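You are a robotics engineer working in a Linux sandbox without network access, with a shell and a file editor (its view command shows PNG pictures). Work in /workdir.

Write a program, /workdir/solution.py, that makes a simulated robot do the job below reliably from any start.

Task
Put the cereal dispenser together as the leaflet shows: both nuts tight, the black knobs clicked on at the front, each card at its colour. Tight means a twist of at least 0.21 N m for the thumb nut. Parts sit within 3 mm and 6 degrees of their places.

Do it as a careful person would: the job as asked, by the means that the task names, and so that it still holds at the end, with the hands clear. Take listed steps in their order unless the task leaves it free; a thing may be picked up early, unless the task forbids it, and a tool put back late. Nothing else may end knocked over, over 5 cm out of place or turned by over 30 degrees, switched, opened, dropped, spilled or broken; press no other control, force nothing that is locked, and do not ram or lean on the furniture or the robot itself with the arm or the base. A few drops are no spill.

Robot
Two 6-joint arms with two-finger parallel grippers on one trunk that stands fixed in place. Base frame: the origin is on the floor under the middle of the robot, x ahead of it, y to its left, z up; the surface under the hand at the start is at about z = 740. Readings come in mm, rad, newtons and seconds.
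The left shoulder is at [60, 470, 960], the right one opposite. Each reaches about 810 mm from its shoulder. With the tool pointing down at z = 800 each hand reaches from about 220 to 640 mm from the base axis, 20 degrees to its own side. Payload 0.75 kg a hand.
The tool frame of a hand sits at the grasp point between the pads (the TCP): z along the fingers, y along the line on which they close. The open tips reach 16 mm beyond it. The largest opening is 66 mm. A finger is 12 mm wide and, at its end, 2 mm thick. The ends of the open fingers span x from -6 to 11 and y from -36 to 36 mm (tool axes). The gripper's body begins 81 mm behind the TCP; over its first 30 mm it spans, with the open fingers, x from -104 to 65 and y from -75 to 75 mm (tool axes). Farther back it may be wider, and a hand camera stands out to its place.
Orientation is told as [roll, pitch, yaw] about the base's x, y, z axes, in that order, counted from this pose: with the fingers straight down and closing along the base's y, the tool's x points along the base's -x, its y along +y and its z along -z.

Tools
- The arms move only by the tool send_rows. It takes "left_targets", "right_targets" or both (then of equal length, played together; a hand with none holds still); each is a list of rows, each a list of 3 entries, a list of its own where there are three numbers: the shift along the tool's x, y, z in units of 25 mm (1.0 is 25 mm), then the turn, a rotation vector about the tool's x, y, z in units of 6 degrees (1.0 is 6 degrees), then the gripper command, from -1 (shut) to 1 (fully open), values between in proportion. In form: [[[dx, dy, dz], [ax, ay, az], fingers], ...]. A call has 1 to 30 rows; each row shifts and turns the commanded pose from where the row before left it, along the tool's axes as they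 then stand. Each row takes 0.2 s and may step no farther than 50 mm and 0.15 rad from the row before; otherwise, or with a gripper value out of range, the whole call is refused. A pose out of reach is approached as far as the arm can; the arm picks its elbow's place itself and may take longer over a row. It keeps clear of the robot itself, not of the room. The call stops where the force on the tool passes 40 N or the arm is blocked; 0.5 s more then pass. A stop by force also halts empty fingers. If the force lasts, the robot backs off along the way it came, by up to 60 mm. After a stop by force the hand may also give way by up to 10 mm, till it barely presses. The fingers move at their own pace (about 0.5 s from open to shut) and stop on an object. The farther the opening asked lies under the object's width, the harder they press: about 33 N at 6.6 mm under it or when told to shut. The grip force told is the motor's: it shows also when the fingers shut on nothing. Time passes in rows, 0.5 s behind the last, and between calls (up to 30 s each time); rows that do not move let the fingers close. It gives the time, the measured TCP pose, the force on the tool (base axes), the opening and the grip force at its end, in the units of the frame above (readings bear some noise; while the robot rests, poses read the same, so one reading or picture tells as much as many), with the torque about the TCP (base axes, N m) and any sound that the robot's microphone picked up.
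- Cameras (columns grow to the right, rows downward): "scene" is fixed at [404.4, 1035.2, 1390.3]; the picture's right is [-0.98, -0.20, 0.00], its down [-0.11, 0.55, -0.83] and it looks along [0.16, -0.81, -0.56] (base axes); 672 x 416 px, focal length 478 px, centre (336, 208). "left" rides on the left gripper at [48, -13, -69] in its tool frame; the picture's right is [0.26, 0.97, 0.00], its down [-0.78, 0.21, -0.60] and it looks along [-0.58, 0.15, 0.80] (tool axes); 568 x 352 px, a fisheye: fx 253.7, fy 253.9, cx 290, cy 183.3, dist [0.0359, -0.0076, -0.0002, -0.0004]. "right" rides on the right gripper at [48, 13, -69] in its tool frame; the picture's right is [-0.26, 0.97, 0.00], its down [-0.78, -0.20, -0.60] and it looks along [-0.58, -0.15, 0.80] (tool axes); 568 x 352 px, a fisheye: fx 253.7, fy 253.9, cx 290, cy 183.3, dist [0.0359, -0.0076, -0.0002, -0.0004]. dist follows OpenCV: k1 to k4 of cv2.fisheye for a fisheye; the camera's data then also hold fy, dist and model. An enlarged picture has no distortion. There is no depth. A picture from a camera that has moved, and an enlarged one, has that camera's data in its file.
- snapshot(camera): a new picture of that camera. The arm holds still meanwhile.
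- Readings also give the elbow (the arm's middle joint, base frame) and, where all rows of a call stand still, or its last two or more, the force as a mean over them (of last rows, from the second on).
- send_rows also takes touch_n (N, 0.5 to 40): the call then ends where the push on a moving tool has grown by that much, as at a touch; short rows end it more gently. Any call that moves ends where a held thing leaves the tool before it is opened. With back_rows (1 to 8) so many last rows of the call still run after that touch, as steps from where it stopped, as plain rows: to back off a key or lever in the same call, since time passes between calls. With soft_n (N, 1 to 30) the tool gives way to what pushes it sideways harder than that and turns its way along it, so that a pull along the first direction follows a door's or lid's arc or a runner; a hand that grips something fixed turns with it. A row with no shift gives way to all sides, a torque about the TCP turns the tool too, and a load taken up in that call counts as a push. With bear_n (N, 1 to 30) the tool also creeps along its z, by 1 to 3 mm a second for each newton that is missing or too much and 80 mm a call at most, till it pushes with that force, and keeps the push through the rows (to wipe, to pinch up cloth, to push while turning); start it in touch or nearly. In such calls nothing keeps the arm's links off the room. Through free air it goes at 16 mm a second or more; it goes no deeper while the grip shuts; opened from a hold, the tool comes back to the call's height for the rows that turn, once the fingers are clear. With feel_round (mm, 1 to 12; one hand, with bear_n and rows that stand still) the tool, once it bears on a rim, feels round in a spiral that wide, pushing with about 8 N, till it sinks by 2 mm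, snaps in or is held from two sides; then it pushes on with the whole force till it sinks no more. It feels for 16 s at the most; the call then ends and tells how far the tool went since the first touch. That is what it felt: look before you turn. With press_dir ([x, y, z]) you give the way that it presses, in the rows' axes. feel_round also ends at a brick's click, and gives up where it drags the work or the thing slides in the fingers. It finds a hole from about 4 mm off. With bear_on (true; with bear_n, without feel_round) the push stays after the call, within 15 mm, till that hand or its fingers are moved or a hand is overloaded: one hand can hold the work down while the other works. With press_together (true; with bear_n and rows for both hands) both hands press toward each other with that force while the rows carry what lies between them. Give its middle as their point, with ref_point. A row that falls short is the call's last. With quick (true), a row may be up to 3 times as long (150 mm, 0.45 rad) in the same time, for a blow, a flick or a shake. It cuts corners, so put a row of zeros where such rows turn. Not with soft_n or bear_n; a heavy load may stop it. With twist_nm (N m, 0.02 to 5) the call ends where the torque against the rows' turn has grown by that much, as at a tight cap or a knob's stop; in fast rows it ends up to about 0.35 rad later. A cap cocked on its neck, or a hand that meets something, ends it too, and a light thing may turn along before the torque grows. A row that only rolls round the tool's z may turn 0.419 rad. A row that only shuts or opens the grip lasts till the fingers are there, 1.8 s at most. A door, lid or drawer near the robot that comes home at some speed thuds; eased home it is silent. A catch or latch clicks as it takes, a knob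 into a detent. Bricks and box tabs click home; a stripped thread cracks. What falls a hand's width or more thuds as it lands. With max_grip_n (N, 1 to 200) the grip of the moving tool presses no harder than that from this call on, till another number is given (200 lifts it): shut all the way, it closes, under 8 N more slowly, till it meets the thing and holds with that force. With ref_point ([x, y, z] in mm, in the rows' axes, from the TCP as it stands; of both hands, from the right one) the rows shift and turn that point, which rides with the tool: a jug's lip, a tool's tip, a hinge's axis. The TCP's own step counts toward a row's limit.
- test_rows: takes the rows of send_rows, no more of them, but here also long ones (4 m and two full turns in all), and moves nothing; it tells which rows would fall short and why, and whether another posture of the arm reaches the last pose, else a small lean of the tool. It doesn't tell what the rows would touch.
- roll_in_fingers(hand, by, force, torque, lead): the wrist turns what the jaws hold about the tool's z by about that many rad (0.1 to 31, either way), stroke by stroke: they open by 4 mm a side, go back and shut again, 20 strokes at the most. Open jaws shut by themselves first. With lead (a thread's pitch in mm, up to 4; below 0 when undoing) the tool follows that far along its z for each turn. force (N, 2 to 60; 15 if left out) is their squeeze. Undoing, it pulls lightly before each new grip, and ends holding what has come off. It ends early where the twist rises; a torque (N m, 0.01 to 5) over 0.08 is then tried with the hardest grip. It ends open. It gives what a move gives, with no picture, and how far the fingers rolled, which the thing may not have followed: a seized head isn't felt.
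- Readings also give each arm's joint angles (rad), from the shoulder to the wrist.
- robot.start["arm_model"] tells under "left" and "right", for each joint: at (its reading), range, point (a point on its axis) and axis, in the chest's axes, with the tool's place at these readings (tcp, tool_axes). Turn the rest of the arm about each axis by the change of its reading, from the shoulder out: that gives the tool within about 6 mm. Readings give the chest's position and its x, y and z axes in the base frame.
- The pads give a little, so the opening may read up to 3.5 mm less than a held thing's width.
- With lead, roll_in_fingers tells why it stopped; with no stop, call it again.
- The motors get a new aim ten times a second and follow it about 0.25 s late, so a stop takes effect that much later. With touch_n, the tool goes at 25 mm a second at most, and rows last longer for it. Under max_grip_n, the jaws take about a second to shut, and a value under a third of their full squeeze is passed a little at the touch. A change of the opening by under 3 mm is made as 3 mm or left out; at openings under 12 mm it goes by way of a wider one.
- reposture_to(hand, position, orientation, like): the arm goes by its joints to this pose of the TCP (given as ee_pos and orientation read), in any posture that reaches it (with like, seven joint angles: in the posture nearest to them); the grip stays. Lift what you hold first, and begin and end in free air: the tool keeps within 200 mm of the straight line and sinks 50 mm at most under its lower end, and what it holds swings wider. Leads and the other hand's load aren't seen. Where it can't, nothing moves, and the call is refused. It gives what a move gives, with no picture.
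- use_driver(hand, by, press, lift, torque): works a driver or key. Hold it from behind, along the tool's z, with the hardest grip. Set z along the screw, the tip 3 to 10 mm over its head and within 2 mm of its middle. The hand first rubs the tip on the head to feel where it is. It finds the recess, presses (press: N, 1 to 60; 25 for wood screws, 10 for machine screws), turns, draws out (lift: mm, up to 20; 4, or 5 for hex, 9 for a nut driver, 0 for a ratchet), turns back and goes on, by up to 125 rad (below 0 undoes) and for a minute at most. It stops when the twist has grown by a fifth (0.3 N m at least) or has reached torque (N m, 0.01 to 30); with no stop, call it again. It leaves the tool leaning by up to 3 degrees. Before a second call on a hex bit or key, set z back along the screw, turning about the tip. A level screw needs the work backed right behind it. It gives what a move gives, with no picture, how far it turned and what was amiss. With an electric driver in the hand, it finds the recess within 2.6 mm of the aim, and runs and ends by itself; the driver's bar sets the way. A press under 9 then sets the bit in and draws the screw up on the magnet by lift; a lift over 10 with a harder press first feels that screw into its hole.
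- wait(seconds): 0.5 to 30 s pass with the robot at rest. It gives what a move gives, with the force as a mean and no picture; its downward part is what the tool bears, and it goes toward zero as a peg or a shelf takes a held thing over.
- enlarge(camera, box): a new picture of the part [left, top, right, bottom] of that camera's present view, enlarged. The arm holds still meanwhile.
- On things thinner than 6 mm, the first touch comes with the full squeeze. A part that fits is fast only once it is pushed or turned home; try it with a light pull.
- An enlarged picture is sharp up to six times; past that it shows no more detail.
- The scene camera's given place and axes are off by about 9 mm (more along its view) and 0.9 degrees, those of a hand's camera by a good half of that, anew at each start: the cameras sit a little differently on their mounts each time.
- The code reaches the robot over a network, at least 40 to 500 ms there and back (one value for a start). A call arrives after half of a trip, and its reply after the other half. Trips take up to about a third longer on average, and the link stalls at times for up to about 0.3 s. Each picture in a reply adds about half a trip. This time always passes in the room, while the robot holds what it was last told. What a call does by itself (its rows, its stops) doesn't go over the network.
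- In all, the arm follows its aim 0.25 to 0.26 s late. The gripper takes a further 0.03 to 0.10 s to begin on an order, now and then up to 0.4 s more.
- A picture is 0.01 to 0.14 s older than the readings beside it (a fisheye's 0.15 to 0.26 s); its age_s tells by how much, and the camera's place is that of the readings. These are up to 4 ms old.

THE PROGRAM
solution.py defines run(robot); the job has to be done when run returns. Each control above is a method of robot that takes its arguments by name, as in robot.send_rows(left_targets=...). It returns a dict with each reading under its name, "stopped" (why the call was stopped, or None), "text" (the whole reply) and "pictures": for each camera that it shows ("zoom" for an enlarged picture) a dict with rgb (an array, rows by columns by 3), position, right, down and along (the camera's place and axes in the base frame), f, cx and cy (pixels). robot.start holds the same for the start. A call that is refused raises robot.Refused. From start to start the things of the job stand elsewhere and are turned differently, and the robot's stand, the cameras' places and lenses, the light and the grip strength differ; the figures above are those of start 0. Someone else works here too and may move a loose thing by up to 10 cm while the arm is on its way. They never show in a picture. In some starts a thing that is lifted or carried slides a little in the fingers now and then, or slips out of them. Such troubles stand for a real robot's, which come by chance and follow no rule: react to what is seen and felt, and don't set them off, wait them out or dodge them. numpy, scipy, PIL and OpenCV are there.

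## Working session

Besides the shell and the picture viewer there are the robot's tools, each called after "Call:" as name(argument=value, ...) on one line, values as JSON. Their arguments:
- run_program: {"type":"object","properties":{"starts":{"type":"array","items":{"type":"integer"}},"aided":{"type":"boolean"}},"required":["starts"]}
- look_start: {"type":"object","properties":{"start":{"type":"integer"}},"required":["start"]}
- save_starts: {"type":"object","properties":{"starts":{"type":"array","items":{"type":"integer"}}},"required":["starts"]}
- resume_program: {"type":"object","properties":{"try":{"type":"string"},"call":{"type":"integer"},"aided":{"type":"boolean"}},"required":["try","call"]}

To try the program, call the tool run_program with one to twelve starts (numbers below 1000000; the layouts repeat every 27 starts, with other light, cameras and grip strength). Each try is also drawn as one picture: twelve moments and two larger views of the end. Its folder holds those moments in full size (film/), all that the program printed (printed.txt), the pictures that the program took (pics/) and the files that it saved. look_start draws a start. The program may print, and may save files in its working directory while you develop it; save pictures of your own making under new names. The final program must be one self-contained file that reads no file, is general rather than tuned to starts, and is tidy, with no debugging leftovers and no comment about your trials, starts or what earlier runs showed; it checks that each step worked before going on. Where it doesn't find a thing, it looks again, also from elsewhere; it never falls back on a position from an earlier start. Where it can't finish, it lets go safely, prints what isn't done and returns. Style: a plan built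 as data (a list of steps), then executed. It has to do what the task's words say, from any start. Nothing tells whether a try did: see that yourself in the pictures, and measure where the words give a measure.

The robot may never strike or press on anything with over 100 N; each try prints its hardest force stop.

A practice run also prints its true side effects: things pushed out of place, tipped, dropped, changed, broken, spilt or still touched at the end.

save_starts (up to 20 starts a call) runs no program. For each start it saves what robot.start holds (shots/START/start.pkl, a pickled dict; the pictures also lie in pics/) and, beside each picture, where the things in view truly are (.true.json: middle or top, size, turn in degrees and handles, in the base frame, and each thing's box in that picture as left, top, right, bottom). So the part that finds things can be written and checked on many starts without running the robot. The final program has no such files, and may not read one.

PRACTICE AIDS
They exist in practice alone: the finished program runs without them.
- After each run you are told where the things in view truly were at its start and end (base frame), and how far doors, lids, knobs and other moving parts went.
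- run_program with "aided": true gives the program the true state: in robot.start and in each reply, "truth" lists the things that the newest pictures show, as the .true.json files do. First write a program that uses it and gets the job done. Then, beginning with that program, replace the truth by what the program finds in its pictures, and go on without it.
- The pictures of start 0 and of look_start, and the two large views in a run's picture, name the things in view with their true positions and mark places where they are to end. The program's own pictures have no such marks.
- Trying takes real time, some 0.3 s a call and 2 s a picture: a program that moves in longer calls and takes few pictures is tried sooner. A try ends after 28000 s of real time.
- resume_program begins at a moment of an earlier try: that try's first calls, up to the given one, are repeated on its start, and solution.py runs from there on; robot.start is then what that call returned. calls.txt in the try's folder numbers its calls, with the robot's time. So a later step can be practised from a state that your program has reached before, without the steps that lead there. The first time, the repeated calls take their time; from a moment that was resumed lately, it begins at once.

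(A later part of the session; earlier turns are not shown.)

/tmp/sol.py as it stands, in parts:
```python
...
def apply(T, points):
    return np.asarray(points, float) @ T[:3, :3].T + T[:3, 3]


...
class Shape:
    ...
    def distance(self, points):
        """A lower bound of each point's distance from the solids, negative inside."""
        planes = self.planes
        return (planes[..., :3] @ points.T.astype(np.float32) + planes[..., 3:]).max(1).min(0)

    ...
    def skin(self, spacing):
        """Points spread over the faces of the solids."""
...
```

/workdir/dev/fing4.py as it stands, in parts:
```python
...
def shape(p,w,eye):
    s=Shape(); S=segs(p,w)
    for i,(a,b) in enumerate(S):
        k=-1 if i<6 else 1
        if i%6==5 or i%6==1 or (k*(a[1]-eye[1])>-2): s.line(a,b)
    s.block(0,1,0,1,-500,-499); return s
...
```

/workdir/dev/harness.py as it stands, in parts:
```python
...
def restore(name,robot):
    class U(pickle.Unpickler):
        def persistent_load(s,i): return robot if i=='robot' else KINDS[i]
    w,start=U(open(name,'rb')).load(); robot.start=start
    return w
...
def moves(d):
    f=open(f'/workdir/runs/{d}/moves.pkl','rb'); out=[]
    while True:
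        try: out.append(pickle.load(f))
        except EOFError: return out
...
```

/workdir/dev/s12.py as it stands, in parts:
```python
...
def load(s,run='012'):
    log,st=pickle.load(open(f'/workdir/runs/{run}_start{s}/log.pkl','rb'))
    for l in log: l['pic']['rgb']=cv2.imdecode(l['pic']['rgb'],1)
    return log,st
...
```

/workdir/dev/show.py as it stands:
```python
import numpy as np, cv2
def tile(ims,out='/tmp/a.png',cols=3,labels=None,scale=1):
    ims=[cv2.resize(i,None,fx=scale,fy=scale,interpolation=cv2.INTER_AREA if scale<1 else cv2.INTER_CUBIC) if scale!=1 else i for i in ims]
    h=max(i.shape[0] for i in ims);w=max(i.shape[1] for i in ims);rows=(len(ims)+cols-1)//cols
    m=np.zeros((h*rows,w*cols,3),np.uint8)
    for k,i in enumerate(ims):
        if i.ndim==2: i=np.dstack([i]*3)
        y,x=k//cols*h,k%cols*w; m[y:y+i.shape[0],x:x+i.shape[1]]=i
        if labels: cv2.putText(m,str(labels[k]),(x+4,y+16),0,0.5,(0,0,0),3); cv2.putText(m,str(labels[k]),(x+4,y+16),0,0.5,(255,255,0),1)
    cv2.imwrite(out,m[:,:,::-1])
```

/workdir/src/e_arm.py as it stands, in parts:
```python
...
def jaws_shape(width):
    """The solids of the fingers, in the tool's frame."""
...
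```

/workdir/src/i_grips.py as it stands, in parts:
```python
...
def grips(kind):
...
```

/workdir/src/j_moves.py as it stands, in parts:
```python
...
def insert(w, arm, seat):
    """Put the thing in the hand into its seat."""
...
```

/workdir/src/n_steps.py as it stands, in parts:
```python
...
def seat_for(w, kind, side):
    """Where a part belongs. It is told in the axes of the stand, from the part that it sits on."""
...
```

```bash
cd /workdir; cat src/h_looks.py
```

```text
# ------------------------------------------------------------------------------------------------
# Looking: pictures, the first survey of the table, and finding things again.
# ------------------------------------------------------------------------------------------------

WHOLE_TABLE = (200, 840, -720, 660)
# Where a hand looks from in the survey: x, y toward its own side of the parts, yaw, tilt, roll.
FIRST_LOOKS = [(310, 90, 0, 12, 0), (400, 190, -70, 8, 0)]
MORE_LOOKS = [(470, 130, -15, 22, 15), (470, 380, 5, 18, -15), (270, 360, 5, 5, 0), (520, 270, -145, 8, 0)]
SPARE_LOOKS = [(330, 230, -30, 20, 10), (430, 480, -60, 10, 0), (400, 250, 60, 10, 0), (520, 300, -10, 30, 0)]
SURVEY_HEIGHT = 1030
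# Where a hand watches the other's work from: back toward the robot, toward its own side, and up.
WATCHING = [(190, 60, 130), (190, 140, 140), (170, 230, 150), (170, 300, 170), (150, 300, 230), (120, 380, 200), (180, 380, 120), (60, 400, 260)]


def snap(w, arm=None):
    name = arm.side if arm else "scene"
    return w.view(w.robot.snapshot(camera=name)["pictures"][name], arm)


def zoom(w, arm, point, radius):
    """A view of the surroundings of the point, by the arm's camera or the scene's; None if it is hidden."""
    name = arm.side if arm else "scene"
    plain = w.view(w.robot.start["pictures"][name], arm)
    around = point + 0.5 * radius * np.vstack([np.eye(3), -np.eye(3)])
    if plain.sees(around).sum() < 2:
        return snap(w, arm) if arm else None
    half = max(1.15 * radius * plain.f / norm(point - plain.T[:3, 3]), 48 if arm else 35)
    if half > 150:
        return snap(w, arm)
    size = np.rint(2 * half * np.array([1 if arm else plain.width / plain.height, 1]))
    corner = np.clip(np.rint(plain.project(point) - size / 2), 0, [plain.width, plain.height] - size)
    box = [int(v) for v in (*corner, *(corner + size))]
    return w.view(w.robot.enlarge(camera=name, box=box)["pictures"]["zoom"], arm)


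def panorama(w):
    """The scene camera's view of the whole table, pieced together from enlargements."""
    plain = snap(w)
    tile, scale = np.array([252, 156]), 8 / 3
    uv = plain.project(list(itertools.product(np.linspace(*WHOLE_TABLE[:2], 20), np.linspace(-660, 560, 30), [780])))
    uv = uv[plain.inside(uv)]
    rgb = cv2.resize(plain.rgb, None, fx=scale, fy=scale, interpolation=cv2.INTER_CUBIC)
    first = uv.min(0) // 3 * 3
    for cell in np.unique((uv - first) // tile, axis=0):
        corner = np.minimum(first + cell * tile, ([plain.width, plain.height] - tile) // 3 * 3)
        picture = w.robot.enlarge(camera="scene", box=[int(v) for v in (*corner, *(corner + tile))])["pictures"]["zoom"]
        (u, v), (rows, columns) = np.rint(corner * scale).astype(int), picture["rgb"].shape[:2]
        patch = rgb[v:v + rows, u:u + columns]
        patch[:] = np.clip(picture["rgb"] * (patch.mean((0, 1)) / picture["rgb"].mean((0, 1))), 0, 255)
    return w.view(dict(picture, rgb=rgb, cx=picture["cx"] + u, cy=picture["cy"] + v))


def gauge_mount(w, arm):
    """Learn from the fingers' edges how the camera sits on the hand."""
    view = w.view(w.robot.enlarge(camera=arm.side, box=[170, 90, 410, 330])["pictures"]["zoom"], arm)
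    view.blinds = []
    fingers = Thing(Kind("fingers", finger_edges(arm.width), 0, 1))
    fingers.parent = arm
    found = w.sight(view, [fingers], 0.6, 0.1, starts=96)
    note("fingers", arm.side, round(found.match, 2), arm.camera.local[:3, 3].round(1))  #dbg
    return found.match >= 0.6


def judge(w, views, kind, T, but=(), slack=3.0):
    """How well such a thing, standing at about T, matches the views, and its best pose.

    The things left out of the room are the one looked for, if it is known, and those that ride on it."""
    if but:
        T = min(kind.variants(T), key=lambda P: apart(P, but[0].T)[1]) if kind.period else pose(T[:3, 3], rz(yaw_of(but[0].T)))
    pivot, others = T[:3, 3], w.bodies(but)
    bodies = [(kind.shape, T)] + [(rider.kind.shape, T @ inv(but[0].T) @ rider.T) for rider in but[1:]]
    cov = spread(T, (slack, slack, 0.7), (0.2, 0.2, 70 * slack / kind.shape.radius if kind.period else 0), pivot)
    found = fit(views, bodies, pivot, cov, others, most=250, starts=8)
    return found.match * min(1.0, found.count / 70), right_way_round(views, kind, found.move @ T, others)


def right_way_round(views, kind, T, others):
    """T, or T turned to the pose that looks nearly the same, whichever shows the marks better."""
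    if not kind.shape.marks:
        return T
    poses = T, T @ (pose((0, 2 * PADDLES, 0), rz(math.pi)) if kind is WHEEL else pose(R=rz(math.pi / 2)))
    matches = [fit(views, [(kind.shape.marks_alone, P)], P[:3, 3], spread(P, 0.4, 0.3, P[:3, 3]), others,
                   most=120, starts=2).match for P in poses]
    note("way round", kind.name, np.round(matches, 2), level=2)  #dbg
    return poses[int(matches[1] > matches[0] + 0.02)]


def taken_up(w, kind, T, but=()):
    """Whether another known thing stands where such a thing at T would."""
    return any(gap(kind.footprint(T), thing.footprint) < -max(8, kind.shape.radius / 5) for thing in w.things
               if thing not in but and thing.parent not in w.arms)


def candidates(w, floor, kind, count, but=()):
    """Likely poses of such a thing where no other stands, as (match, pose), best first."""
    found = []
    for score, T in floor.search(kind, count + 3):
        if len(found) < count and not taken_up(w, kind, T, but):
            match, T = judge(w, floor.views, kind, T, but, 1.5 * floor.cell)
            found.append((match + score, match, T))
    found.sort(key=lambda c: -c[0])
    note("candidates", kind.name, *[f"{c[0] - c[1]:.2f}/{c[1]:.2f}@{c[2][:2, 3].round()}" for c in found], level=2)  #dbg
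    return [c[1:] for c in found]


def discover(w, views, kinds, least, cell):
    """Add the things of these kinds that the views show and that aren't known yet."""
    floor = Floor([w.recall(view) for view in views], WHOLE_TABLE, cell, [thing.body for thing in w.of(LEAFLET)])
    for kind in kinds:
        if len(w.of(kind)) == kind.count:
            continue
        for match, T in candidates(w, floor, kind, kind.count + 2):
            if match >= least * kind.plain and len(w.of(kind)) < kind.count and not taken_up(w, kind, T):
                thing = w.rest(Thing(kind), T, 20, 4)
                w.anchor(max(views, key=lambda view: len(view.edge_points([thing.body], (), 700)[0])), thing, T)
                for view in views:
                    w.sight(view, [thing], 0.8 * least * kind.plain, most=300, starts=8)


def discover_leaflet(w, views):
    """Add the leaflet, which stands behind the parts and faces the robot, if the views show it."""
    best = 0.0, None
    for _, T in Floor([w.recall(view) for view in views], (560, 840, -640, 640), 4.0).search(LEAFLET, 12):
        if not taken_up(w, LEAFLET, T):
            cov = spread(T, (35, 6, 1), (0.2, 0.2, 1.5), T[:3, 3])
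            found = fit(views, [(LEAFLET.shape, T)], T[:3, 3], cov, w.bodies(), most=200, starts=16)
            best = max(best, (found.match, found.move @ T), key=lambda c: c[0])
    note("leaflet", round(best[0], 2), None if best[1] is None else best[1][:2, 3])  #dbg
    if best[0] >= 0.33:
        w.rest(Thing(LEAFLET), best[1], 3, 1)


def spot_bridge(view):
    """The bridge's best match in a view whose pose is still uncertain, and its pose there."""
    best = 0.0, None
    for _, T in Floor([view], (240, 640, -420, 420), 4.0).search(BRIDGE, 4):
        pivot = T[:3, 3]
        ray = unit(pivot - view.T[:3, 3])
        cov = spread(T, (9, 5, 1), (4, 4, 2.5), pivot) + np.pad(np.outer(ray, ray) * 18 ** 2, (0, 3))
        found = fit([view], [(BRIDGE.shape, T)], pivot, cov, starts=40)
        if found.match > best[0] and found.count > 170:
            best = found.match, found.move @ T
    return best


def register(w, view):
    """Lay a view onto the known things, then learn from each of them. Tells whether that worked."""
    things = [thing for thing in w.things if thing.kind not in (LEAFLET, HOPPER)]
    found = w.sight(view, things, 0.45, 1.5, starts=64)
    note("register", round(found.match, 2), found.count, level=2)  #dbg
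    if found.match < 0.45 or found.count < 60:
        return False
    for thing in things:
        w.sight(view, [thing], 0.42, most=300, starts=8)
    return True


def survey_look(w, arm, middle, look, opening=WIDE):
    """A view from one of the survey's poses, or from as near to it as the arm reaches."""
    x, y, yaw, tilt, roll = look
    side = -arm.sign
    T = pose((x, middle + y * side, SURVEY_HEIGHT), aimed(yaw * side * DEG, tilt * DEG) @ rx(roll * side * DEG))
    inward = (parked(arm)[:3, 3] - T[:3, 3]) / 12
    T = next(shifted(T, k * inward) for k in range(13) if k == 12 or arm.solve(shifted(T, (k - 1) * inward)) is not None)
    travel(w, arm, T, opening)
    return snap(w, arm)


def find_bearings(w, arm):
    """Look from one place after another till the bridge is seen. Gives that view and the others."""
    views = []
    for look in FIRST_LOOKS + SPARE_LOOKS + MORE_LOOKS:
        views.append(survey_look(w, arm, 0, look))
        if len(views) == 1 or not w.gauged[arm.side]:
            w.gauged[arm.side] = gauge_mount(w, arm)
        match, T = spot_bridge(w.recall(views[-1]))
        note("bridge", arm.side, round(match, 2))  #dbg
        if match >= 0.66:
            bridge = (w.of(BRIDGE) or [w.rest(Thing(BRIDGE), T, 60, 15)])[0]
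            w.anchor(views[-1], bridge, min(BRIDGE.variants(T), key=lambda P: apart(P, bridge.T)[1]))
            w.sight(views[-1], [bridge])
            return views[-1], views[:-1]
    raise Trouble("the bridge was not seen")


def recalibrate(w, views):
    """Learn everything anew from the views, now that the errors are roughly known. Gives those that fit."""
    for arm in w.arms:
        arm.nudge(np.r_[np.zeros(6), -arm.errors[6:]])
        w.admit(arm, np.r_[[0.8 * DEG] * 6, ARM_DOUBT[6:]])
    w.admit(w.scene, doubts(10, 0.6))
    for thing in w.things:
        w.rest(thing, thing.T, 3, 1)
    return [view for view in views if register(w, view)]


def survey(w):
    """Find all things, and with them the errors of the arms and the cameras."""
    w.reset()
    for arm in sorted(w.arms, key=lambda arm: arm.sign):
        travel(w, arm, parked(arm), WIDE)
    placed, others = [], [panorama(w)]
    for arm in w.arms:
        first, earlier = find_bearings(w, arm)
        placed.append(first)
        others += earlier + [survey_look(w, arm, w.of(BRIDGE)[0].T[1, 3], look) for look in FIRST_LOOKS[1:] + MORE_LOOKS]
        travel(w, arm, parked(arm), 24)
        gauge_mount(w, arm)
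    others = others[1:] + others[:1]
    for least in (0.55, 0.48):
        discover(w, placed, (STAND, LID, CHUTE, FULL_RACK, WHEEL), least, 3.0)
        placed += [view for view in others if view not in placed and register(w, view)]
    discover(w, placed, (STAND, PAN, LID, CHUTE, FULL_RACK, WHEEL), 0.4, 3.0)
    placed = recalibrate(w, placed + [view for view in others if view not in placed])
    for look in [None] + SPARE_LOOKS:
        for arm in w.arms if look else ():
            view = survey_look(w, arm, w.of(BRIDGE)[0].T[1, 3], look)
            placed += [view] if register(w, view) else []
            travel(w, arm, parked(arm))
        if not w.of(LEAFLET):
            discover_leaflet(w, placed)
        discover(w, placed, KIT, 0.34, 2.0)
        missing = [kind.name for kind in (*KIT, LEAFLET) if len(w.of(kind)) < kind.count]
        if not missing:
            break
    else:
        raise Trouble("not found: " + ", ".join(missing))
    w.table = surely_table(w)
    unpack_rack(w)
    dump_views(w, placed)  #dbg


def surely_table(w):
    """The corners of the rectangle round all things, square to the leaflet and so to the table."""
    R = w.of(LEAFLET)[0].T[:2, :2]
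    corners = np.vstack([thing.footprint for thing in w.things]) @ R
    low, high = corners.min(0), corners.max(0)
    return rect(*(high - low) / 2, 0, *(high + low) / 2)[:, :2] @ R.T


def unpack_rack(w):
    """From now on, take the rack and the two cards in it as three things."""
    rack = w.of(FULL_RACK)[0]
    rack.kind = RACK
    w.rest(rack, min(RACK.variants(rack.T), key=lambda T: -T[0, 1]), 1.5, 1.5)
    for k in (-1, 1):
        card = Thing(CARD)
        w.put(card, rack, rack.T @ pose((0, 24 * k, 5)), (0.6, 0.4, 0.2), (1, 0.2, 0.5))
        w.things.append(card)


def colour_of(w, views, thing, points):
    """The colour at these points of the thing, over all views that show them."""
    seen = [w.recall(view).colour(apply(thing.T, points), thing.body, w.bodies([thing])) for view in views if view]
    seen = [colour for colour in seen if colour is not None]
    return np.median(seen, 0) if seen else None


def observe(w, things, point, radius, cameras, **effort):
    """Learn where the things are from these arms' cameras (None: the scene's). Gives how well each matched."""
    views = [view for view in (zoom(w, arm, point, radius) for arm in cameras) if view]
    keep_case(w, things, views)  #dbg
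    matches = [locate(w, thing, views, **effort) for thing in things]
    dump_views(w, views, things[0].kind.name)  #dbg
    return matches, views


def locate(w, thing, views, **effort):
    """Fit the thing to all the views at once, then learn from each. Gives how well it matched."""
    pivot, radius, least = thing.middle, thing.kind.shape.radius, 0.33 * thing.kind.plain
    group = [thing] + w.riding(thing) * (thing.parent is None)
    floor, pushed = doubts(0.8, 0.8 / radius / DEG), (9 * ON_TABLE[0], 450 / radius * ON_TABLE[1])

    def fit_all(more, **effort):
        cov = 1.5 * w.doubt(thing, thing.parent, pivot)[0] + np.diag(floor ** 2) + more
        return fit([w.recall(view) for view in views], [t.body for t in group], pivot, cov, w.bodies(group), most=400, **effort)

    together = fit_all(0, **effort)
    if thing.parent is None and together.firm < 0.47 * thing.kind.plain:
        farther = fit_all(spread(thing.T, *pushed, pivot), starts=64)
        note("farther", thing.kind.name, round(together.firm, 2), round(farther.firm, 2), (twist_of(farther.move, pivot) * [1, 1, 1, 57, 57, 57]).round(1), level=2)  #dbg
        if farther.firm > max(least, together.firm + 0.1):
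            w.loosen(thing, *pushed)
            together = farther
    if together.match >= least and together.count >= 20:
        w.learn(w.doubt(thing, thing.parent, pivot)[1], together, 2 * floor)
    fits = [w.sight(view, [thing], least, starts=8) for view in views]
    note("see", thing.kind.name, f"all {together.match:.2f} {together.firm:.2f} {(twist_of(together.move, pivot) * [1, 1, 1, 57, 57, 57]).round(1)}", *[f"{view_name(w, v)} {f.match:.2f} {f.firm:.2f}/{f.count} {(twist_of(f.move, pivot) * [1, 1, 1, 57, 57, 57]).round(1)}" for v, f in zip(views, fits)], level=2)  #dbg
    alone = sum(found.firm * found.count for found in fits) / (10 + sum(found.count for found in fits))
    return max(alone, together.firm * (len(group) > 1)) / thing.kind.plain


def steady(w, arm, but):
    """Correct the arm's errors by the other things that its camera sees from here."""
    view = snap(w, arm)
    for thing in w.things:
        if thing not in but and thing.parent is None and thing.kind not in (LEAFLET, HOPPER, PAN):
            if norm(thing.middle - view.T[:3, 3]) < 400 and view.inside(view.project(thing.middle), 20):
                w.loosen(thing, 0.7 * ON_TABLE[0], 0.5 * ON_TABLE[1])
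                found = w.sight(view, [thing], 0.5, 0.3, most=300, starts=8)
                note("steady", thing.kind.name, round(found.match, 2), found.count, (twist_of(found.move, thing.middle) * [1, 1, 1, 57, 57, 57]).round(1), level=2)  #dbg


def watch(w, arm, point, busy=None):
    """Take a free hand to where its camera sees the point, clear of where the other is to be. Tells if it could."""
    room = Room(w, arm, alone=busy is None)
    if busy is not None:
        room.expect(w.other(arm), busy)
    for back, aside, up in WATCHING:
        T = gazing(arm, point + (-back, -aside * arm.sign, up), point)
        q = arm.solve(T)
        if q is not None and room.clear(q, WIDE, True) and room.leeway(q, WIDE) > LEEWAY + 10:
            if busy is None or route(w, arm, q, WIDE):
                travel(w, arm, T, WIDE)
                return True
    return False


def find_again(w, thing, near):
    """Search for a thing that isn't where it was, from more and more places."""
    kind, views, thing.missing = thing.kind, [], True
    near = np.array([near[0], near[1], TABLE + 10])
    arm = min(w.arms, key=lambda arm: norm(arm.shoulder - near) + 1000 * bool(arm.held))
    outward = math.atan2(*(near - arm.shoulder)[1::-1])
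    for reach, turn in ((150, 0), (170, 0.9), (220, -0.9), (600, 0)):
        for back in (130, 200, 270, 340):
            T = gazing(arm, near + rz(outward + turn) @ [-back, 0, 0] + 300 * UP, near)
            if arm.solve(T) is not None:
                with contextlib.suppress(Trouble):
                    travel(w, arm, T, None if arm.held else WIDE)
                    views.append(snap(w, arm))
                break
        views += [view for view in [zoom(w, None, near, reach) if reach < 300 else panorama(w)] if view]
        window = np.clip(np.repeat(near[:2], 2) + reach * np.array([-1, 1, -1, 1]), *np.reshape(WHOLE_TABLE, (2, 2)).T.repeat(2, 1))
        floor = Floor([w.recall(view) for view in views], window, 2.0, [t.body for t in w.of(LEAFLET)])
        for match, T in candidates(w, floor, kind, 3, [thing, *w.riding(thing)])[:1]:
            if match >= 0.38 * kind.plain:
                w.rest(thing, T, 2, 2)
                for view in views:
                    w.sight(view, [thing], 0.33 * kind.plain)
                thing.missing = False
                note("found again", kind.name, T[:2, 3].round(), round(match, 2))  #dbg
                return
    raise Trouble(f"the {kind.name} was not found again")
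```

```bash
cd /workdir; cat > /tmp/t.py <<'E'
import sys; sys.path.insert(0,'dev')
from harness import *
np.set_printoptions(suppress=True,precision=3,linewidth=200)
M=moves('034_start49')
for m in M[-22:]: print(m['n'],m['side'],m['q'],m['by'][-4:])
import pickle
s=pickle.load(open('shots/0/start.pkl','rb'))
for j in s['arm_model']['right']['joints'] if 'joints' in s['arm_model']['right'] else [s['arm_model']['right']]: print(j)
E
python3 /tmp/t.py
```

```text
1022 right [ 1.162  0.974  0.695 -0.838  1.234  1.325] ['push_in', 'slide', 'move', 'follow']
1023 right [ 1.163  0.974  0.701 -0.852  1.219  1.342] ['push_in', 'slide', 'move', 'follow']
1024 right [ 1.164  0.976  0.699 -0.855  1.219  1.344] ['push_in', 'slide', 'move', 'follow']
1025 right [ 1.161  0.976  0.536 -0.799  1.328  1.201] ['peck', 'slide', 'move', 'follow']
1028 right [ 1.169  0.976  0.522 -0.801  1.347  1.203] ['peck', 'poise', 'poise', 'jog']
1029 right [ 1.169  0.993  0.517 -0.808  1.349  1.201] ['peck', 'poise', 'poise', 'jog']
1030 right [ 1.168  0.975  0.532 -0.803  1.342  1.201] ['peck', 'poise', 'poise', 'jog']
1031 right [ 1.169  0.997  0.51  -0.801  1.347  1.192] ['peck', 'sink', 'lower', 'jog']
1032 right [ 1.169  1.011  0.483 -0.801  1.357  1.182] ['peck', 'sink', 'lower', 'jog']
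1033 right [ 1.169  1.016  0.445 -0.794  1.367  1.168] ['insert', 'peck', 'lower', 'jog']
1034 right [ 1.159  0.963  0.564 -0.806  1.321  1.211] ['peck', 'poise', 'poise', 'jog']
1035 right [ 1.159  0.962  0.55  -0.798  1.317  1.215] ['peck', 'poise', 'poise', 'jog']
1036 right [ 1.159  0.983  0.536 -0.798  1.33   1.199] ['peck', 'poise', 'poise', 'jog']
1037 right [ 1.159  0.983  0.524 -0.792  1.34   1.197] ['peck', 'poise', 'poise', 'jog']
1038 right [ 1.158  0.981  0.532 -0.796  1.331  1.197] ['peck', 'poise', 'poise', 'jog']
1039 right [ 1.158  0.981  0.503 -0.789  1.349  1.187] ['peck', 'poise', 'poise', 'jog']
1040 right [ 1.159  1.017  0.49  -0.787  1.351  1.178] ['peck', 'sink', 'lower', 'jog']
1041 right [ 1.163  0.971  0.609 -0.813  1.293  1.257] ['push_in', 'slide', 'move', 'follow']
1042 right [ 1.164  0.98   0.635 -0.819  1.279  1.281] ['push_in', 'slide', 'move', 'follow']
1043 right [ 1.165  0.979  0.681 -0.836  1.248  1.316] ['push_in', 'slide', 'move', 'follow']
1044 right [ 1.163  0.981  0.686 -0.846  1.229  1.34 ] ['push_in', 'slide', 'move', 'follow']
1045 right [ 1.162  0.982  0.685 -0.848  1.223  1.339] ['push_in', 'slide', 'move', 'follow']
{'at': [1.07757, 0.44122, 0.0, 1.28683, 0.00052, 1.42646, 1.07477], 'range': [[-3.05433, 3.05433], [-1.81514, 1.22173], [0.0, 0.0], [0.03491, 3.10669], [-3.05433, 3.05433], [-1.8326, 2.19911], [-3.05433, 3.05433]], 'point': [[60.0, -470.0, -48.0], [60.0, -470.0, 0.0], [60.0, -470.0, 0.0], [146.2, -309.7, 245.8], [239.7, -135.7, 214.5], [286.5, -48.8, 198.8], [285.8, -49.9, 94.1]], 'axis': [[0.0, 0.0, 1.0], [-0.8808, 0.4735, 0.0], [0.0, 0.0, 0.0], [-0.8808, 0.4735, 0.0], [0.4677, 0.8699, -0.1567], [-0.8807, 0.4736, 0.0006], [-0.0067, -0.0112, -0.9999]], 'slides': [False, False, False, False, False, False, False],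 'tcp': [285.2, -51.0, -0.9], 'tool_axes': [[-1.0, -0.0018, 0.0059], [-0.0018, 0.9999, -0.0111], [-0.0059, -0.0112, -0.9999]]}
```

```bash
cd /workdir; cat src/b_shapes.py src/k_stand.py; cat dev/ed.py dev/lib.py | head -80
```

```text
# ------------------------------------------------------------------------------------------------
# Shapes: the edges that a camera sees, and convex solids for hiding and for clearance.
# ------------------------------------------------------------------------------------------------


def rect(hx, hy, z, x=0.0, y=0.0):
    return np.array([[x + hx, y + hy, z], [x - hx, y + hy, z], [x - hx, y - hy, z], [x + hx, y - hy, z]], float)


def circle(centre, r, axis=UP, n=24):
    u = unit(np.cross(axis, [0.0, 1.0, 0.0] if abs(axis[1]) < 0.9 else [1.0, 0.0, 0.0]))
    v = np.cross(axis, u)
    a = np.arange(n)[:, None] * 2 * math.pi / n
    return np.asarray(centre, float) + r * (np.cos(a) * u + np.sin(a) * v)


class Shape:
    def __init__(self, clear=False):
        self.clear = clear
        self.edges, self.rods, self.hulls = [], [], []
        self.outline = []       # the level edges that it is searched by
        self.marks = []         # the edges that tell which way round it stands

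    def line(self, a, b):
        self.edges.append((a, b))

    def loop(self, points, outline=False):
        sides = list(zip(points, np.roll(points, -1, 0)))
        self.edges += sides
        if outline:
            self.outline += sides

    def ring(self, centre, r, axis=UP, outline=False):
        self.loop(circle(centre, r * 1.006, axis), outline)

    def solid(self, *point_sets):
        self.hulls.append(np.vstack(point_sets))

    def block(self, x0, x1, y0, y1, z0, z1):
        self.solid(list(itertools.product((x0, x1), (y0, y1), (z0, z1))))

    def sides(self, low, high):
        self.edges += list(zip(low, high))

    def rod(self, a, b, r):
        a, b = np.array(a, float), np.array(b, float)
        self.rods.append((a, b, r))
        self.solid(circle(a, r, unit(b - a), 10), circle(b, r, unit(b - a), 10))

    def frame(self, hx, hy, holes, z0, z1, y=0.0):
        """A plate with a row of holes (x, half length, y, half width) through it."""
        ends = [-hx] + [e for h in holes for e in (h[0] - h[1], h[0] + h[1])] + [hx]
        for x0, x1 in zip(ends[::2], ends[1::2]):
            self.block(x0, x1, y - hy, y + hy, z0, z1)
        self.block(-hx, hx, y - hy, holes[0][2] - holes[0][3], z0, z1)
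        self.block(-hx, hx, holes[0][2] + holes[0][3], y + hy, z0, z1)

    def segments(self, eye):
        """All edges as (n, 2, 3), with the outlines of the rods as seen from the eye."""
        found = list(self.edges)
        for a, b, r in self.rods:
            axis = unit(b - a)
            out = eye - a - axis * ((eye - a) @ axis)
            c = min(0.999, r / (norm(out) + 1e-9))
            for s in (-1, 1):
                offset = r * (c * unit(out) + s * math.sqrt(1 - c * c) * np.cross(axis, unit(out)))
                found.append((a + offset, b + offset))
        return np.array(found, float).reshape(-1, 2, 3)

    def planes(self):
        """(solids, faces, 4): a point is inside a solid where all of n . x + d are negative."""
        faces = [np.unique(ConvexHull(h).equations.round(4), axis=0) for h in self.hulls]
        most = max(len(f) for f in faces)
        return np.array([np.vstack([f] + [f[:1]] * (most - len(f))) for f in faces], np.float32)

    def bounds(self):
        corners = np.vstack(self.hulls or self.edges)
        return corners.min(0), corners.max(0)

    def middle(self):
        return sum(self.bounds) / 2

    def radius(self):
        return norm(self.bounds[1] - self.middle)

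    def hides(self, eye, points, margin):
        """Which points lie behind or in a solid that is grown by the margin."""
        planes = self.planes
        rays = points - eye
        length = norm(rays, axis=1)
        along = np.clip(rays @ (self.middle - eye) / length ** 2, 0, 1)
        near = norm(eye + rays * along[:, None] - self.middle, axis=1) < self.radius + abs(margin)
        hidden = np.zeros(len(points), bool)
        if near.any():
            start = (planes[..., :3] @ eye + planes[..., 3] - margin).astype(np.float32)[..., None]
            rate = planes[..., :3] @ rays[near].T.astype(np.float32) + np.float32(1e-9)
            cross = -start / rate
            enter = np.where(rate < 0, cross, 0).max(1)
            leave = np.where(rate > 0, cross, 1).min(1)
            hidden[near] = ((enter < leave) & (enter < 1) & (leave > 0)).any(0)
        return hidden

    def distance(self, points):
        """A lower bound of each point's distance from the solids, negative inside."""
        planes = self.planes
        return (planes[..., :3] @ points.T.astype(np.float32) + planes[..., 3:]).max(1).min(0)

    @functools.lru_cache(None)
    def skin(self, spacing):
        """Points spread over the faces of the solids."""
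        points = []
        for hull in self.hulls:
            for corners in hull[ConvexHull(hull).simplices]:
                n = math.ceil(norm(corners - np.roll(corners, 1, 0), axis=1).max() / spacing)
                points.append([(i, j, n - i - j) for i in range(n + 1) for j in range(n + 1 - i)] @ corners / n)
        points = np.vstack(points)
        return np.vstack(self.hulls + [points[np.unique((points / spacing).round(), axis=0, return_index=True)[1]]])

    def marks_alone(self):
        alone = Shape()
        alone.edges, alone.hulls = self.marks, self.hulls
        return alone
# ------------------------------------------------------------------------------------------------
# Bringing the stand within reach of both hands. It is too heavy to lift, so it is drawn by its posts.
# ------------------------------------------------------------------------------------------------

HOME = np.array([430.0, 0.0, -math.pi / 2])      # x, y and yaw
HOME_PLAY = np.array([14.0, 18.0, 4 * DEG])
TRAIL = 230.0       # how far behind the drawn post the stand pivots


def post_of(states, k):
    """Where a post is, for stands at (x, y, yaw), as complex numbers."""
    return states[..., 0] + 1j * states[..., 1] + np.exp(1j * states[..., 2]) * (k * POST + 1j * AXIS)


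def trailing(states, k, goals, steps):
    """The stand's (x, y, yaw) while a post is drawn straight to each goal, and the angle to the pull at first."""
    start = post_of(states, k)[..., None]
    way, share = goals[..., None] - start, np.linspace(0, 1, steps)
    first = wrap(states[..., 2:] + (k < 0) * math.pi - np.angle(way))
    yaw = states[..., 2:] + 2 * np.arctan(np.tan(first / 2) * np.exp(-np.abs(way) * share / TRAIL)) - first
    centre = start + way * share - np.exp(1j * yaw) * (k * POST + 1j * AXIS)
    return np.stack([centre.real, centre.imag, yaw], -1), np.abs(first[..., 0])


def from_home(states):
    return np.abs(np.concatenate([states[..., :2] - HOME[:2], wrap(states[..., 2:] - HOME[2])], -1)) / HOME_PLAY


class Obstacles:
    """Which things, as bits, a stand at some (x, y, yaw) would come near. Bit 0 is for the table's edge."""
    GRID, TURNS = Grid(5.0), 60

    def __init__(self, w, stand, things):
        blank = np.zeros(self.GRID.size, np.int32)
        self.bits = np.array([self.GRID.paint(blank + 1, w.table, 0)] * self.TURNS)
        margins = [np.clip(gap(stand.footprint, thing.footprint) - 8, -4, 18) for thing in things]
        edges = [np.array(side) for side in zip(w.table, np.roll(w.table, 1, 0))]
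        nearby = [(edge, -30, 1) for edge in edges] + [(t.footprint, m, 2 << k) for k, (t, m) in enumerate(zip(things, margins))]
        for turn, bits in enumerate(self.bits):
            for polygon, margin, bit in nearby:
                corners = rect(143 + margin, 65 + margin, 0) @ rz(turn * math.pi / self.TURNS).T
                bits |= self.GRID.paint(blank.copy(), (polygon[:, None] + corners[:, :2]).reshape(-1, 2), bit)

    def __call__(self, states):
        cells = self.GRID.cells(states)
        return self.bits[np.rint(states[..., 2] / math.pi * self.TURNS).astype(int) % self.TURNS, cells[..., 0], cells[..., 1]]


def plan_drags(w, stand, fixed, ruled_out):
    """Drags that bring the stand home with little to clear away: (post, states on the way, things in the way).

    The first is unlike those that are ruled out, which are given as (post, last state)."""
    things = [thing for thing in w.things if thing is not stand and thing.parent is None]
    obstacles = Obstacles(w, stand, things)
    barred = 1 + sum(2 << k for k, thing in enumerate(things) if thing in fixed)
    shoulders = np.array([complex(*arm.shoulder[:2]) for arm in w.arms])
    steps = (np.array([50, 100, 170])[:, None] * np.exp(2j * math.pi * np.arange(16) / 16)).ravel()
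    beside_home = (np.array([-8, 0, 25])[:, None] + 1j * np.array([0, -12, 12, -28, 28, -50, 50, -80, 80, -120, 120])).ravel()
    states, costs, plans = np.array([[*stand.T[:2, 3], yaw_of(stand.T)]]), np.zeros(1), [[]]
    met, best = obstacles(HOME[None]) & ~barred, (math.inf, None)
    for depth in range(9):
        options = []
        for k in (-1, 1):
            posts = post_of(states, k)[:, None]
            goals = np.hstack([posts + steps, posts * 0 + post_of(HOME, k) + beside_home])
            paths, angles = trailing(states[:, None], k, goals, 14)
            far = np.maximum(np.abs(goals[..., None] - shoulders), np.abs(posts[..., None] - shoulders)).min(-1)
            bits = np.bitwise_or.reduce(obstacles(paths[:, :, 1:]), axis=2)
            turns, lengths = np.abs(paths[:, :, -1, 2] - paths[:, :, 0, 2]), np.abs(goals - posts)
            good = (far < 705) & (bits & barred == 0) & (turns < 1.1) & (lengths > 8) & ((angles < 2.0) | (lengths < 40))
            for post, state in ruled_out if depth == 0 else ():
                good &= (post != k) | (np.abs(np.angle((goals - posts) * np.conj(post_of(state, k) - posts))) > 0.6)
            cost = costs[:, None] + 1 + lengths / 400 + np.maximum(0, far - 640) / 100 + np.maximum(0, angles - 1.7)
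            options.append((np.nonzero(good)[0], np.full(good.sum(), k), paths[good], bits[good], cost[good]))
        source, post, paths, bits, cost = (np.concatenate(column) for column in zip(*options))
        ends, met_now = paths[:, -1], met[source] | bits
        total = cost + 2.0 * np.bitwise_count(met_now)
        miss = from_home(ends).max(1)
        left = sum(np.abs(post_of(ends, k) - post_of(HOME, k)) for k in (-1, 1)) / 150 + np.abs(wrap(ends[:, 2] - HOME[2]))
        order = np.argsort(total + np.where(miss < 0.75, 0.3 * miss, 1 + left))
        order = order[np.sort(np.unique(np.rint(ends[order] / [14, 14, 0.1]), axis=0, return_index=True)[1])][:300]
        plans = [plans[source[i]] + [(post[i], paths[i], bits[i])] for i in order]
        states, costs, met = ends[order], cost[order], met_now[order]
        arrived = [(total[i] + 0.3 * miss[i], plan) for i, plan in zip(order, plans) if miss[i] < 0.75]
        best = min([best] + arrived, key=lambda option: option[0])
        if not len(order) or total[order].min() + 1 > best[0]:
            break
    if best[1] is None:
        raise Trouble("no way was found to bring the stand within reach")
    return [(k, path, [thing for i, thing in enumerate(things) if bits & (2 << i)]) for k, path, bits in best[1]]


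def way_to_drag(w, stand, k, states, gone=()):
    """How a hand can draw the stand by a post through these (x, y, yaw), or some: (arm, grip, path), or None."""
    poses, options = [on_table(*state) for state in states], []
    rooms = {arm: Room(w, arm, gone=[stand, *gone], alone=True) for arm in w.arms}
    for cost, arm, grip in each_hold(w, stand, gone):
        if apply(grip.pose, PAD)[0] * k > 0:
            path = [arm.solve(shifted(T @ grip.pose, 2 * UP)) for T in poses]
            count = next((i for i, q in enumerate(path) if q is None or np.abs(q - path[max(0, i - 1)]).max() > 0.5
                          or (i % 2 and not rooms[arm].clear(q, grip.opening))), len(path))
            last = taking(arm, poses[count - 1], grip) if count > 3 else None
            if last is not None:
                ends = [T @ grip.pose for T in (poses[0], poses[count - 1])]
                across = unit(ends[1][:3, 3] - ends[0][:3, 3]) @ ends[0][:3, 1]      # a pull along the fingers may slip
                options.append((cost + last + len(path) - count - 3 * abs(across), arm, grip, path[:count]))
    return cheapest(options)[0][1:] if options else None


def make_way(w, stand, k, states, swept):
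    """Set aside a thing that keeps the hands from this drag. Tells whether that could be done."""
    for thing in loose_near(w, stand, 200):
        if way := way_to_drag(w, stand, k, states, [thing]):
            points = np.vstack([part for q in way[2] for part in Room(w, way[0]).points(q, WIDE)])
            if set_aside(w, thing, [*swept, points[points[:, 2] < TABLE + TALLEST + 10, :2]]):
                return True
    return False


def drag(w, stand, arm, grip, path):
    """Take hold of a post and draw the stand along the path."""
    make_room(w, arm, path[::3] + path[-1:])
    approach(w, arm, stand, grip)
    note("drag", arm.side, len(path), grip.tilt, arm.tool(path[0])[:2, 3].round(), arm.tool(path[-1])[:2, 3].round())  #dbg
    length = apart(arm.tool(path[0]), arm.tool(path[-1]))[0]
    lag = np.zeros(3)
    for piece in np.array_split(path[1:], min(len(path) - 1, 1 + length // 30)) + [path[-1:]]:
        ahead = [arm.solve(shifted(arm.tool(q), lag)) for q in piece]
        if any(q is None for q in ahead) or arm.follow(ahead, 50, learn=False, start=arm.goal) or not holding(arm, grip):
            break
        lag = np.clip(lag + 0.8 * (arm.tool(piece[-1]) - arm.T)[:3, 3] * [1, 1, 0], -25, 25)
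        note("  dragging", (twist_of(arm.T @ inv(arm.tool(piece[-1])), arm.T[:3, 3]) * [1, 1, 1, 57, 57, 57]).round(1), lag.round(), arm.force, arm.width)  #dbg
    slipped = 0.0 if holding(arm, grip) else 35.0
    arm.follow([arm.q], 30, learn=False, start=arm.goal)
    T = arm.T @ inv(grip.pose)
    T = blend(T, stand.T, min(0.7, slipped / (1 + apart(T, stand.T)[0])))
    arm.grip(grip.opening)
    note("  let go", (twist_of(arm.T @ inv(T @ grip.pose), arm.T[:3, 3]) * [1, 1, 1, 57, 57, 57]).round(1))  #dbg
    w.rest(stand, T, 6 + slipped / 3, 0.5)
    w.loosen(stand, 0, 5 * ON_TABLE[1], stand.T @ pose(apply(grip.pose, PAD) * [1, 1, 0]))
    slide(arm, shifted(arm.T, grip.lift * UP), 80, learn=False)
    if observe(w, [stand], stand.middle, 190, [None, arm], starts=64)[0][0] < 0.45:
        find_again(w, stand, stand.middle)
    note("dragged to", stand.T[:2, 3], round(yaw_of(stand.T) / DEG, 1), "hand said", T[:2, 3], round(yaw_of(T) / DEG, 1))  #dbg


def bring_stand(w):
    stand = w.of(STAND)[0]
    fixed, ruled_out = w.of(LEAFLET) + w.of(RACK), []
    for _ in range(40):
        held = [arm.held for arm in w.arms if arm.held]
        if from_home(np.array([*stand.T[:2, 3], yaw_of(stand.T)])).max() < 1:
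            return
        drags = plan_drags(w, stand, fixed, ruled_out)
        note("drags", *[(int(k), (path[-1] * [1, 1, 57]).round(), [t.kind.name for t in things]) for k, path, things in drags])  #dbg
        k, states, in_the_way = drags[0]
        swept = [[apply(on_table(*state), rect(143 + more, 65 + more, 0))[:, :2] for _, path, _ in drags for state in path[1:]]
                 for more in (15, 8)]
        if held or in_the_way:
            thing = max(held or in_the_way, key=lambda thing: thing.kind.shape.radius)
            if not (free_up(w, thing, swept[0]) and any(set_aside(w, thing, polygons) for polygons in swept)):
                fixed = fixed + [thing]
        elif way := way_to_drag(w, stand, k, states):
            drag(w, stand, *way)
            ruled_out = []
        elif not make_way(w, stand, k, states, swept[0]):
            ruled_out.append((k, states[-1]))
    raise Trouble("the stand didn't get to its place")
def sub(f,a,b,n=1):
    f='/workdir/src/'+[x for x in __import__('os').listdir('/workdir/src') if x.startswith(f+'_')][0] if len(f)==1 else f
    s=open(f).read(); assert a in s,(f,a); open(f,'w').write(s.replace(a,b) if n==0 else s.replace(a,b,n))
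def between(f,a,b,new):
    f='/workdir/src/'+[x for x in __import__('os').listdir('/workdir/src') if x.startswith(f+'_')][0] if len(f)==1 else f
    s=open(f).read(); i=s.index(a); j=s.index(b,i) if b else len(s); open(f,'w').write(s[:i]+new+s[j:])
import os,glob,sys,pickle,time,json
os.environ['OPENBLAS_NUM_THREADS']='1'
for _f in sorted(glob.glob('/workdir/src/[a-z]_*.py')):
    exec(compile(open(_f).read(),_f,'exec'))
from show import tile
np.set_printoptions(precision=2,suppress=True,linewidth=160)
def overlay(view,bodies,others=(),col=(0,255,0),im=None,most=2500,up=1):
    if im is None: im=cv2.resize(view.rgb,None,fx=up,fy=up,interpolation=cv2.INTER_CUBIC) if up>1 else view.rgb.copy()
    p,_=view.edge_points(bodies,others,most)
    if len(p):
        for u in np.rint((view.project(p)+.5)*up-.5).astype(int):
            if 0<=u[1]<im.shape[0] and 0<=u[0]<im.shape[1]: im[u[1],u[0]]=col
    return im
DEV={'robot':None,'log':None,'t0':time.time(),'pic':0}
def note(*a,level=1):
    r=DEV['robot']; line=(f'[{r.n} {r.t:.0f}s {time.time()-DEV["t0"]:.0f}w] ' if r else '')+('. ' if level>1 else '')+' '.join(map(str,a))
    if DEV['log']: DEV['log'].write(line+'\n')
    elif level<=DEV.get('level',1): print(line)
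def view_name(w,v): return (v.camera.parent.side if v.camera.parent else 'scene')+('' if v.fisheye else 'Z')
def dump_views(w,views,name=None):
    if not DEV['log']: return
    ims=[]
    for v in views:
        if v is None: continue
        w.recall(v); im=(255*(v.rgb/255.)**.75).astype(np.uint8)
        for t in w.things: overlay(v,[t.body],w.bodies([t]),(255,0,255) if t.parent in w.arms else (0,255,0),im,most=500)
        ims.append(im if im.shape[1]<700 else cv2.resize(im,(672,416),interpolation=cv2.INTER_AREA))
    if ims: tile(ims,f'v{DEV["robot"].n:04d}_{name or "survey"}.jpg',4 if len(ims)>6 else 3)
def keep_case(w,things,views):
    if DEV.get('case'): DEV['case'](w,things,views)
```

```bash
cd /workdir; cat > /tmp/t.py <<'E'
import sys; sys.path.insert(0,'dev')
from harness import *
import collections
np.set_printoptions(suppress=True,precision=3,linewidth=200)
class R: start=None
f=glob.glob('runs/034_start37/state_21_*.pkl')[0]
w=restore(f,R())
for kind in (PAN,CARD,BRIDGE,NUT,CHUTE,WHEEL,HOPPER,LID):
    seat=seat_for(w,kind,1 if kind.count>1 else 0)
    res=collections.defaultdict(list)
    for g in grips(kind):
        pts=jaws_shape(2*round(g.width/2)).skin(7)
        o=next((o for o in np.arange(-8,30,.5) if all(seat.base.kind.shape.distance(apply(inv(seat.base.T)@seat.out(o+k)@g.pose,pts)).min()>0 for k in (0,3))),99)
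        res[g.tilt].append(float(o))
    print(kind.name,{k:(min(v),max(v)) for k,v in res.items()})
E
python3 /tmp/t.py
```

```text
pan {0: (-2.5, -2.5), 10: (-2.0, -2.0), 20: (-1.0, -1.0), 30: (-1.0, -1.0), 40: (-0.5, -0.5), 50: (-0.5, -0.5), 60: (-1.0, -1.0), 70: (0.0, 0.0), -15: (-2.0, -2.0), -30: (-1.5, -1.5)}
card {0: (-8.0, -8.0), 10: (-8.0, -8.0), 20: (-8.0, -8.0), 30: (-8.0, -8.0), 40: (-8.0, -8.0), 50: (-8.0, -8.0), 60: (-8.0, -8.0), 70: (-8.0, -8.0), -15: (-8.0, -8.0), -30: (-8.0, -8.0)}
bridge {0: (-8.0, -8.0), 10: (-8.0, -8.0), 20: (-8.0, -8.0), 30: (-8.0, -8.0), 40: (-8.0, -8.0), 50: (-8.0, -8.0), 60: (-8.0, -8.0), 70: (-8.0, -8.0), -15: (-8.0, -8.0), -30: (-8.0, -8.0)}
nut {0: (-8.0, -8.0), 20: (-8.0, -8.0), 40: (-8.0, -8.0), 55: (-8.0, -8.0)}
chute {0: (-8.0, -8.0), 10: (-8.0, -8.0), 20: (-8.0, -8.0), 30: (-8.0, -8.0), 40: (-8.0, -8.0), 50: (-8.0, -8.0), 60: (-8.0, -8.0), 70: (-8.0, -8.0), -15: (-8.0, -8.0), -30: (-8.0, -8.0)}
wheel {0: (-8.0, -8.0), 10: (-8.0, -8.0), 20: (-8.0, -8.0), 30: (-6.0, -6.0), 40: (-3.5, -3.5), 50: (4.5, 4.5), 60: (9.0, 9.0), 70: (14.0, 14.0), -15: (-5.5, -5.5), -30: (0.0, 0.0)}
hopper {0: (-8.0, -8.0), 10: (-8.0, -8.0), 20: (-8.0, -8.0), 30: (-8.0, -8.0), 40: (-8.0, -8.0), 50: (-8.0, -8.0), 60: (-8.0, -8.0), -15: (-8.0, -8.0), -30: (-8.0, -8.0)}
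lid {0: (-8.0, -8.0), 10: (-8.0, -8.0), 20: (-8.0, -8.0), 30: (-8.0, -8.0), 40: (-8.0, -8.0), 50: (-8.0, -8.0), 60: (-8.0, -8.0), 70: (-8.0, -8.0), -15: (-8.0, -8.0), -30: (-8.0, -8.0)}
```

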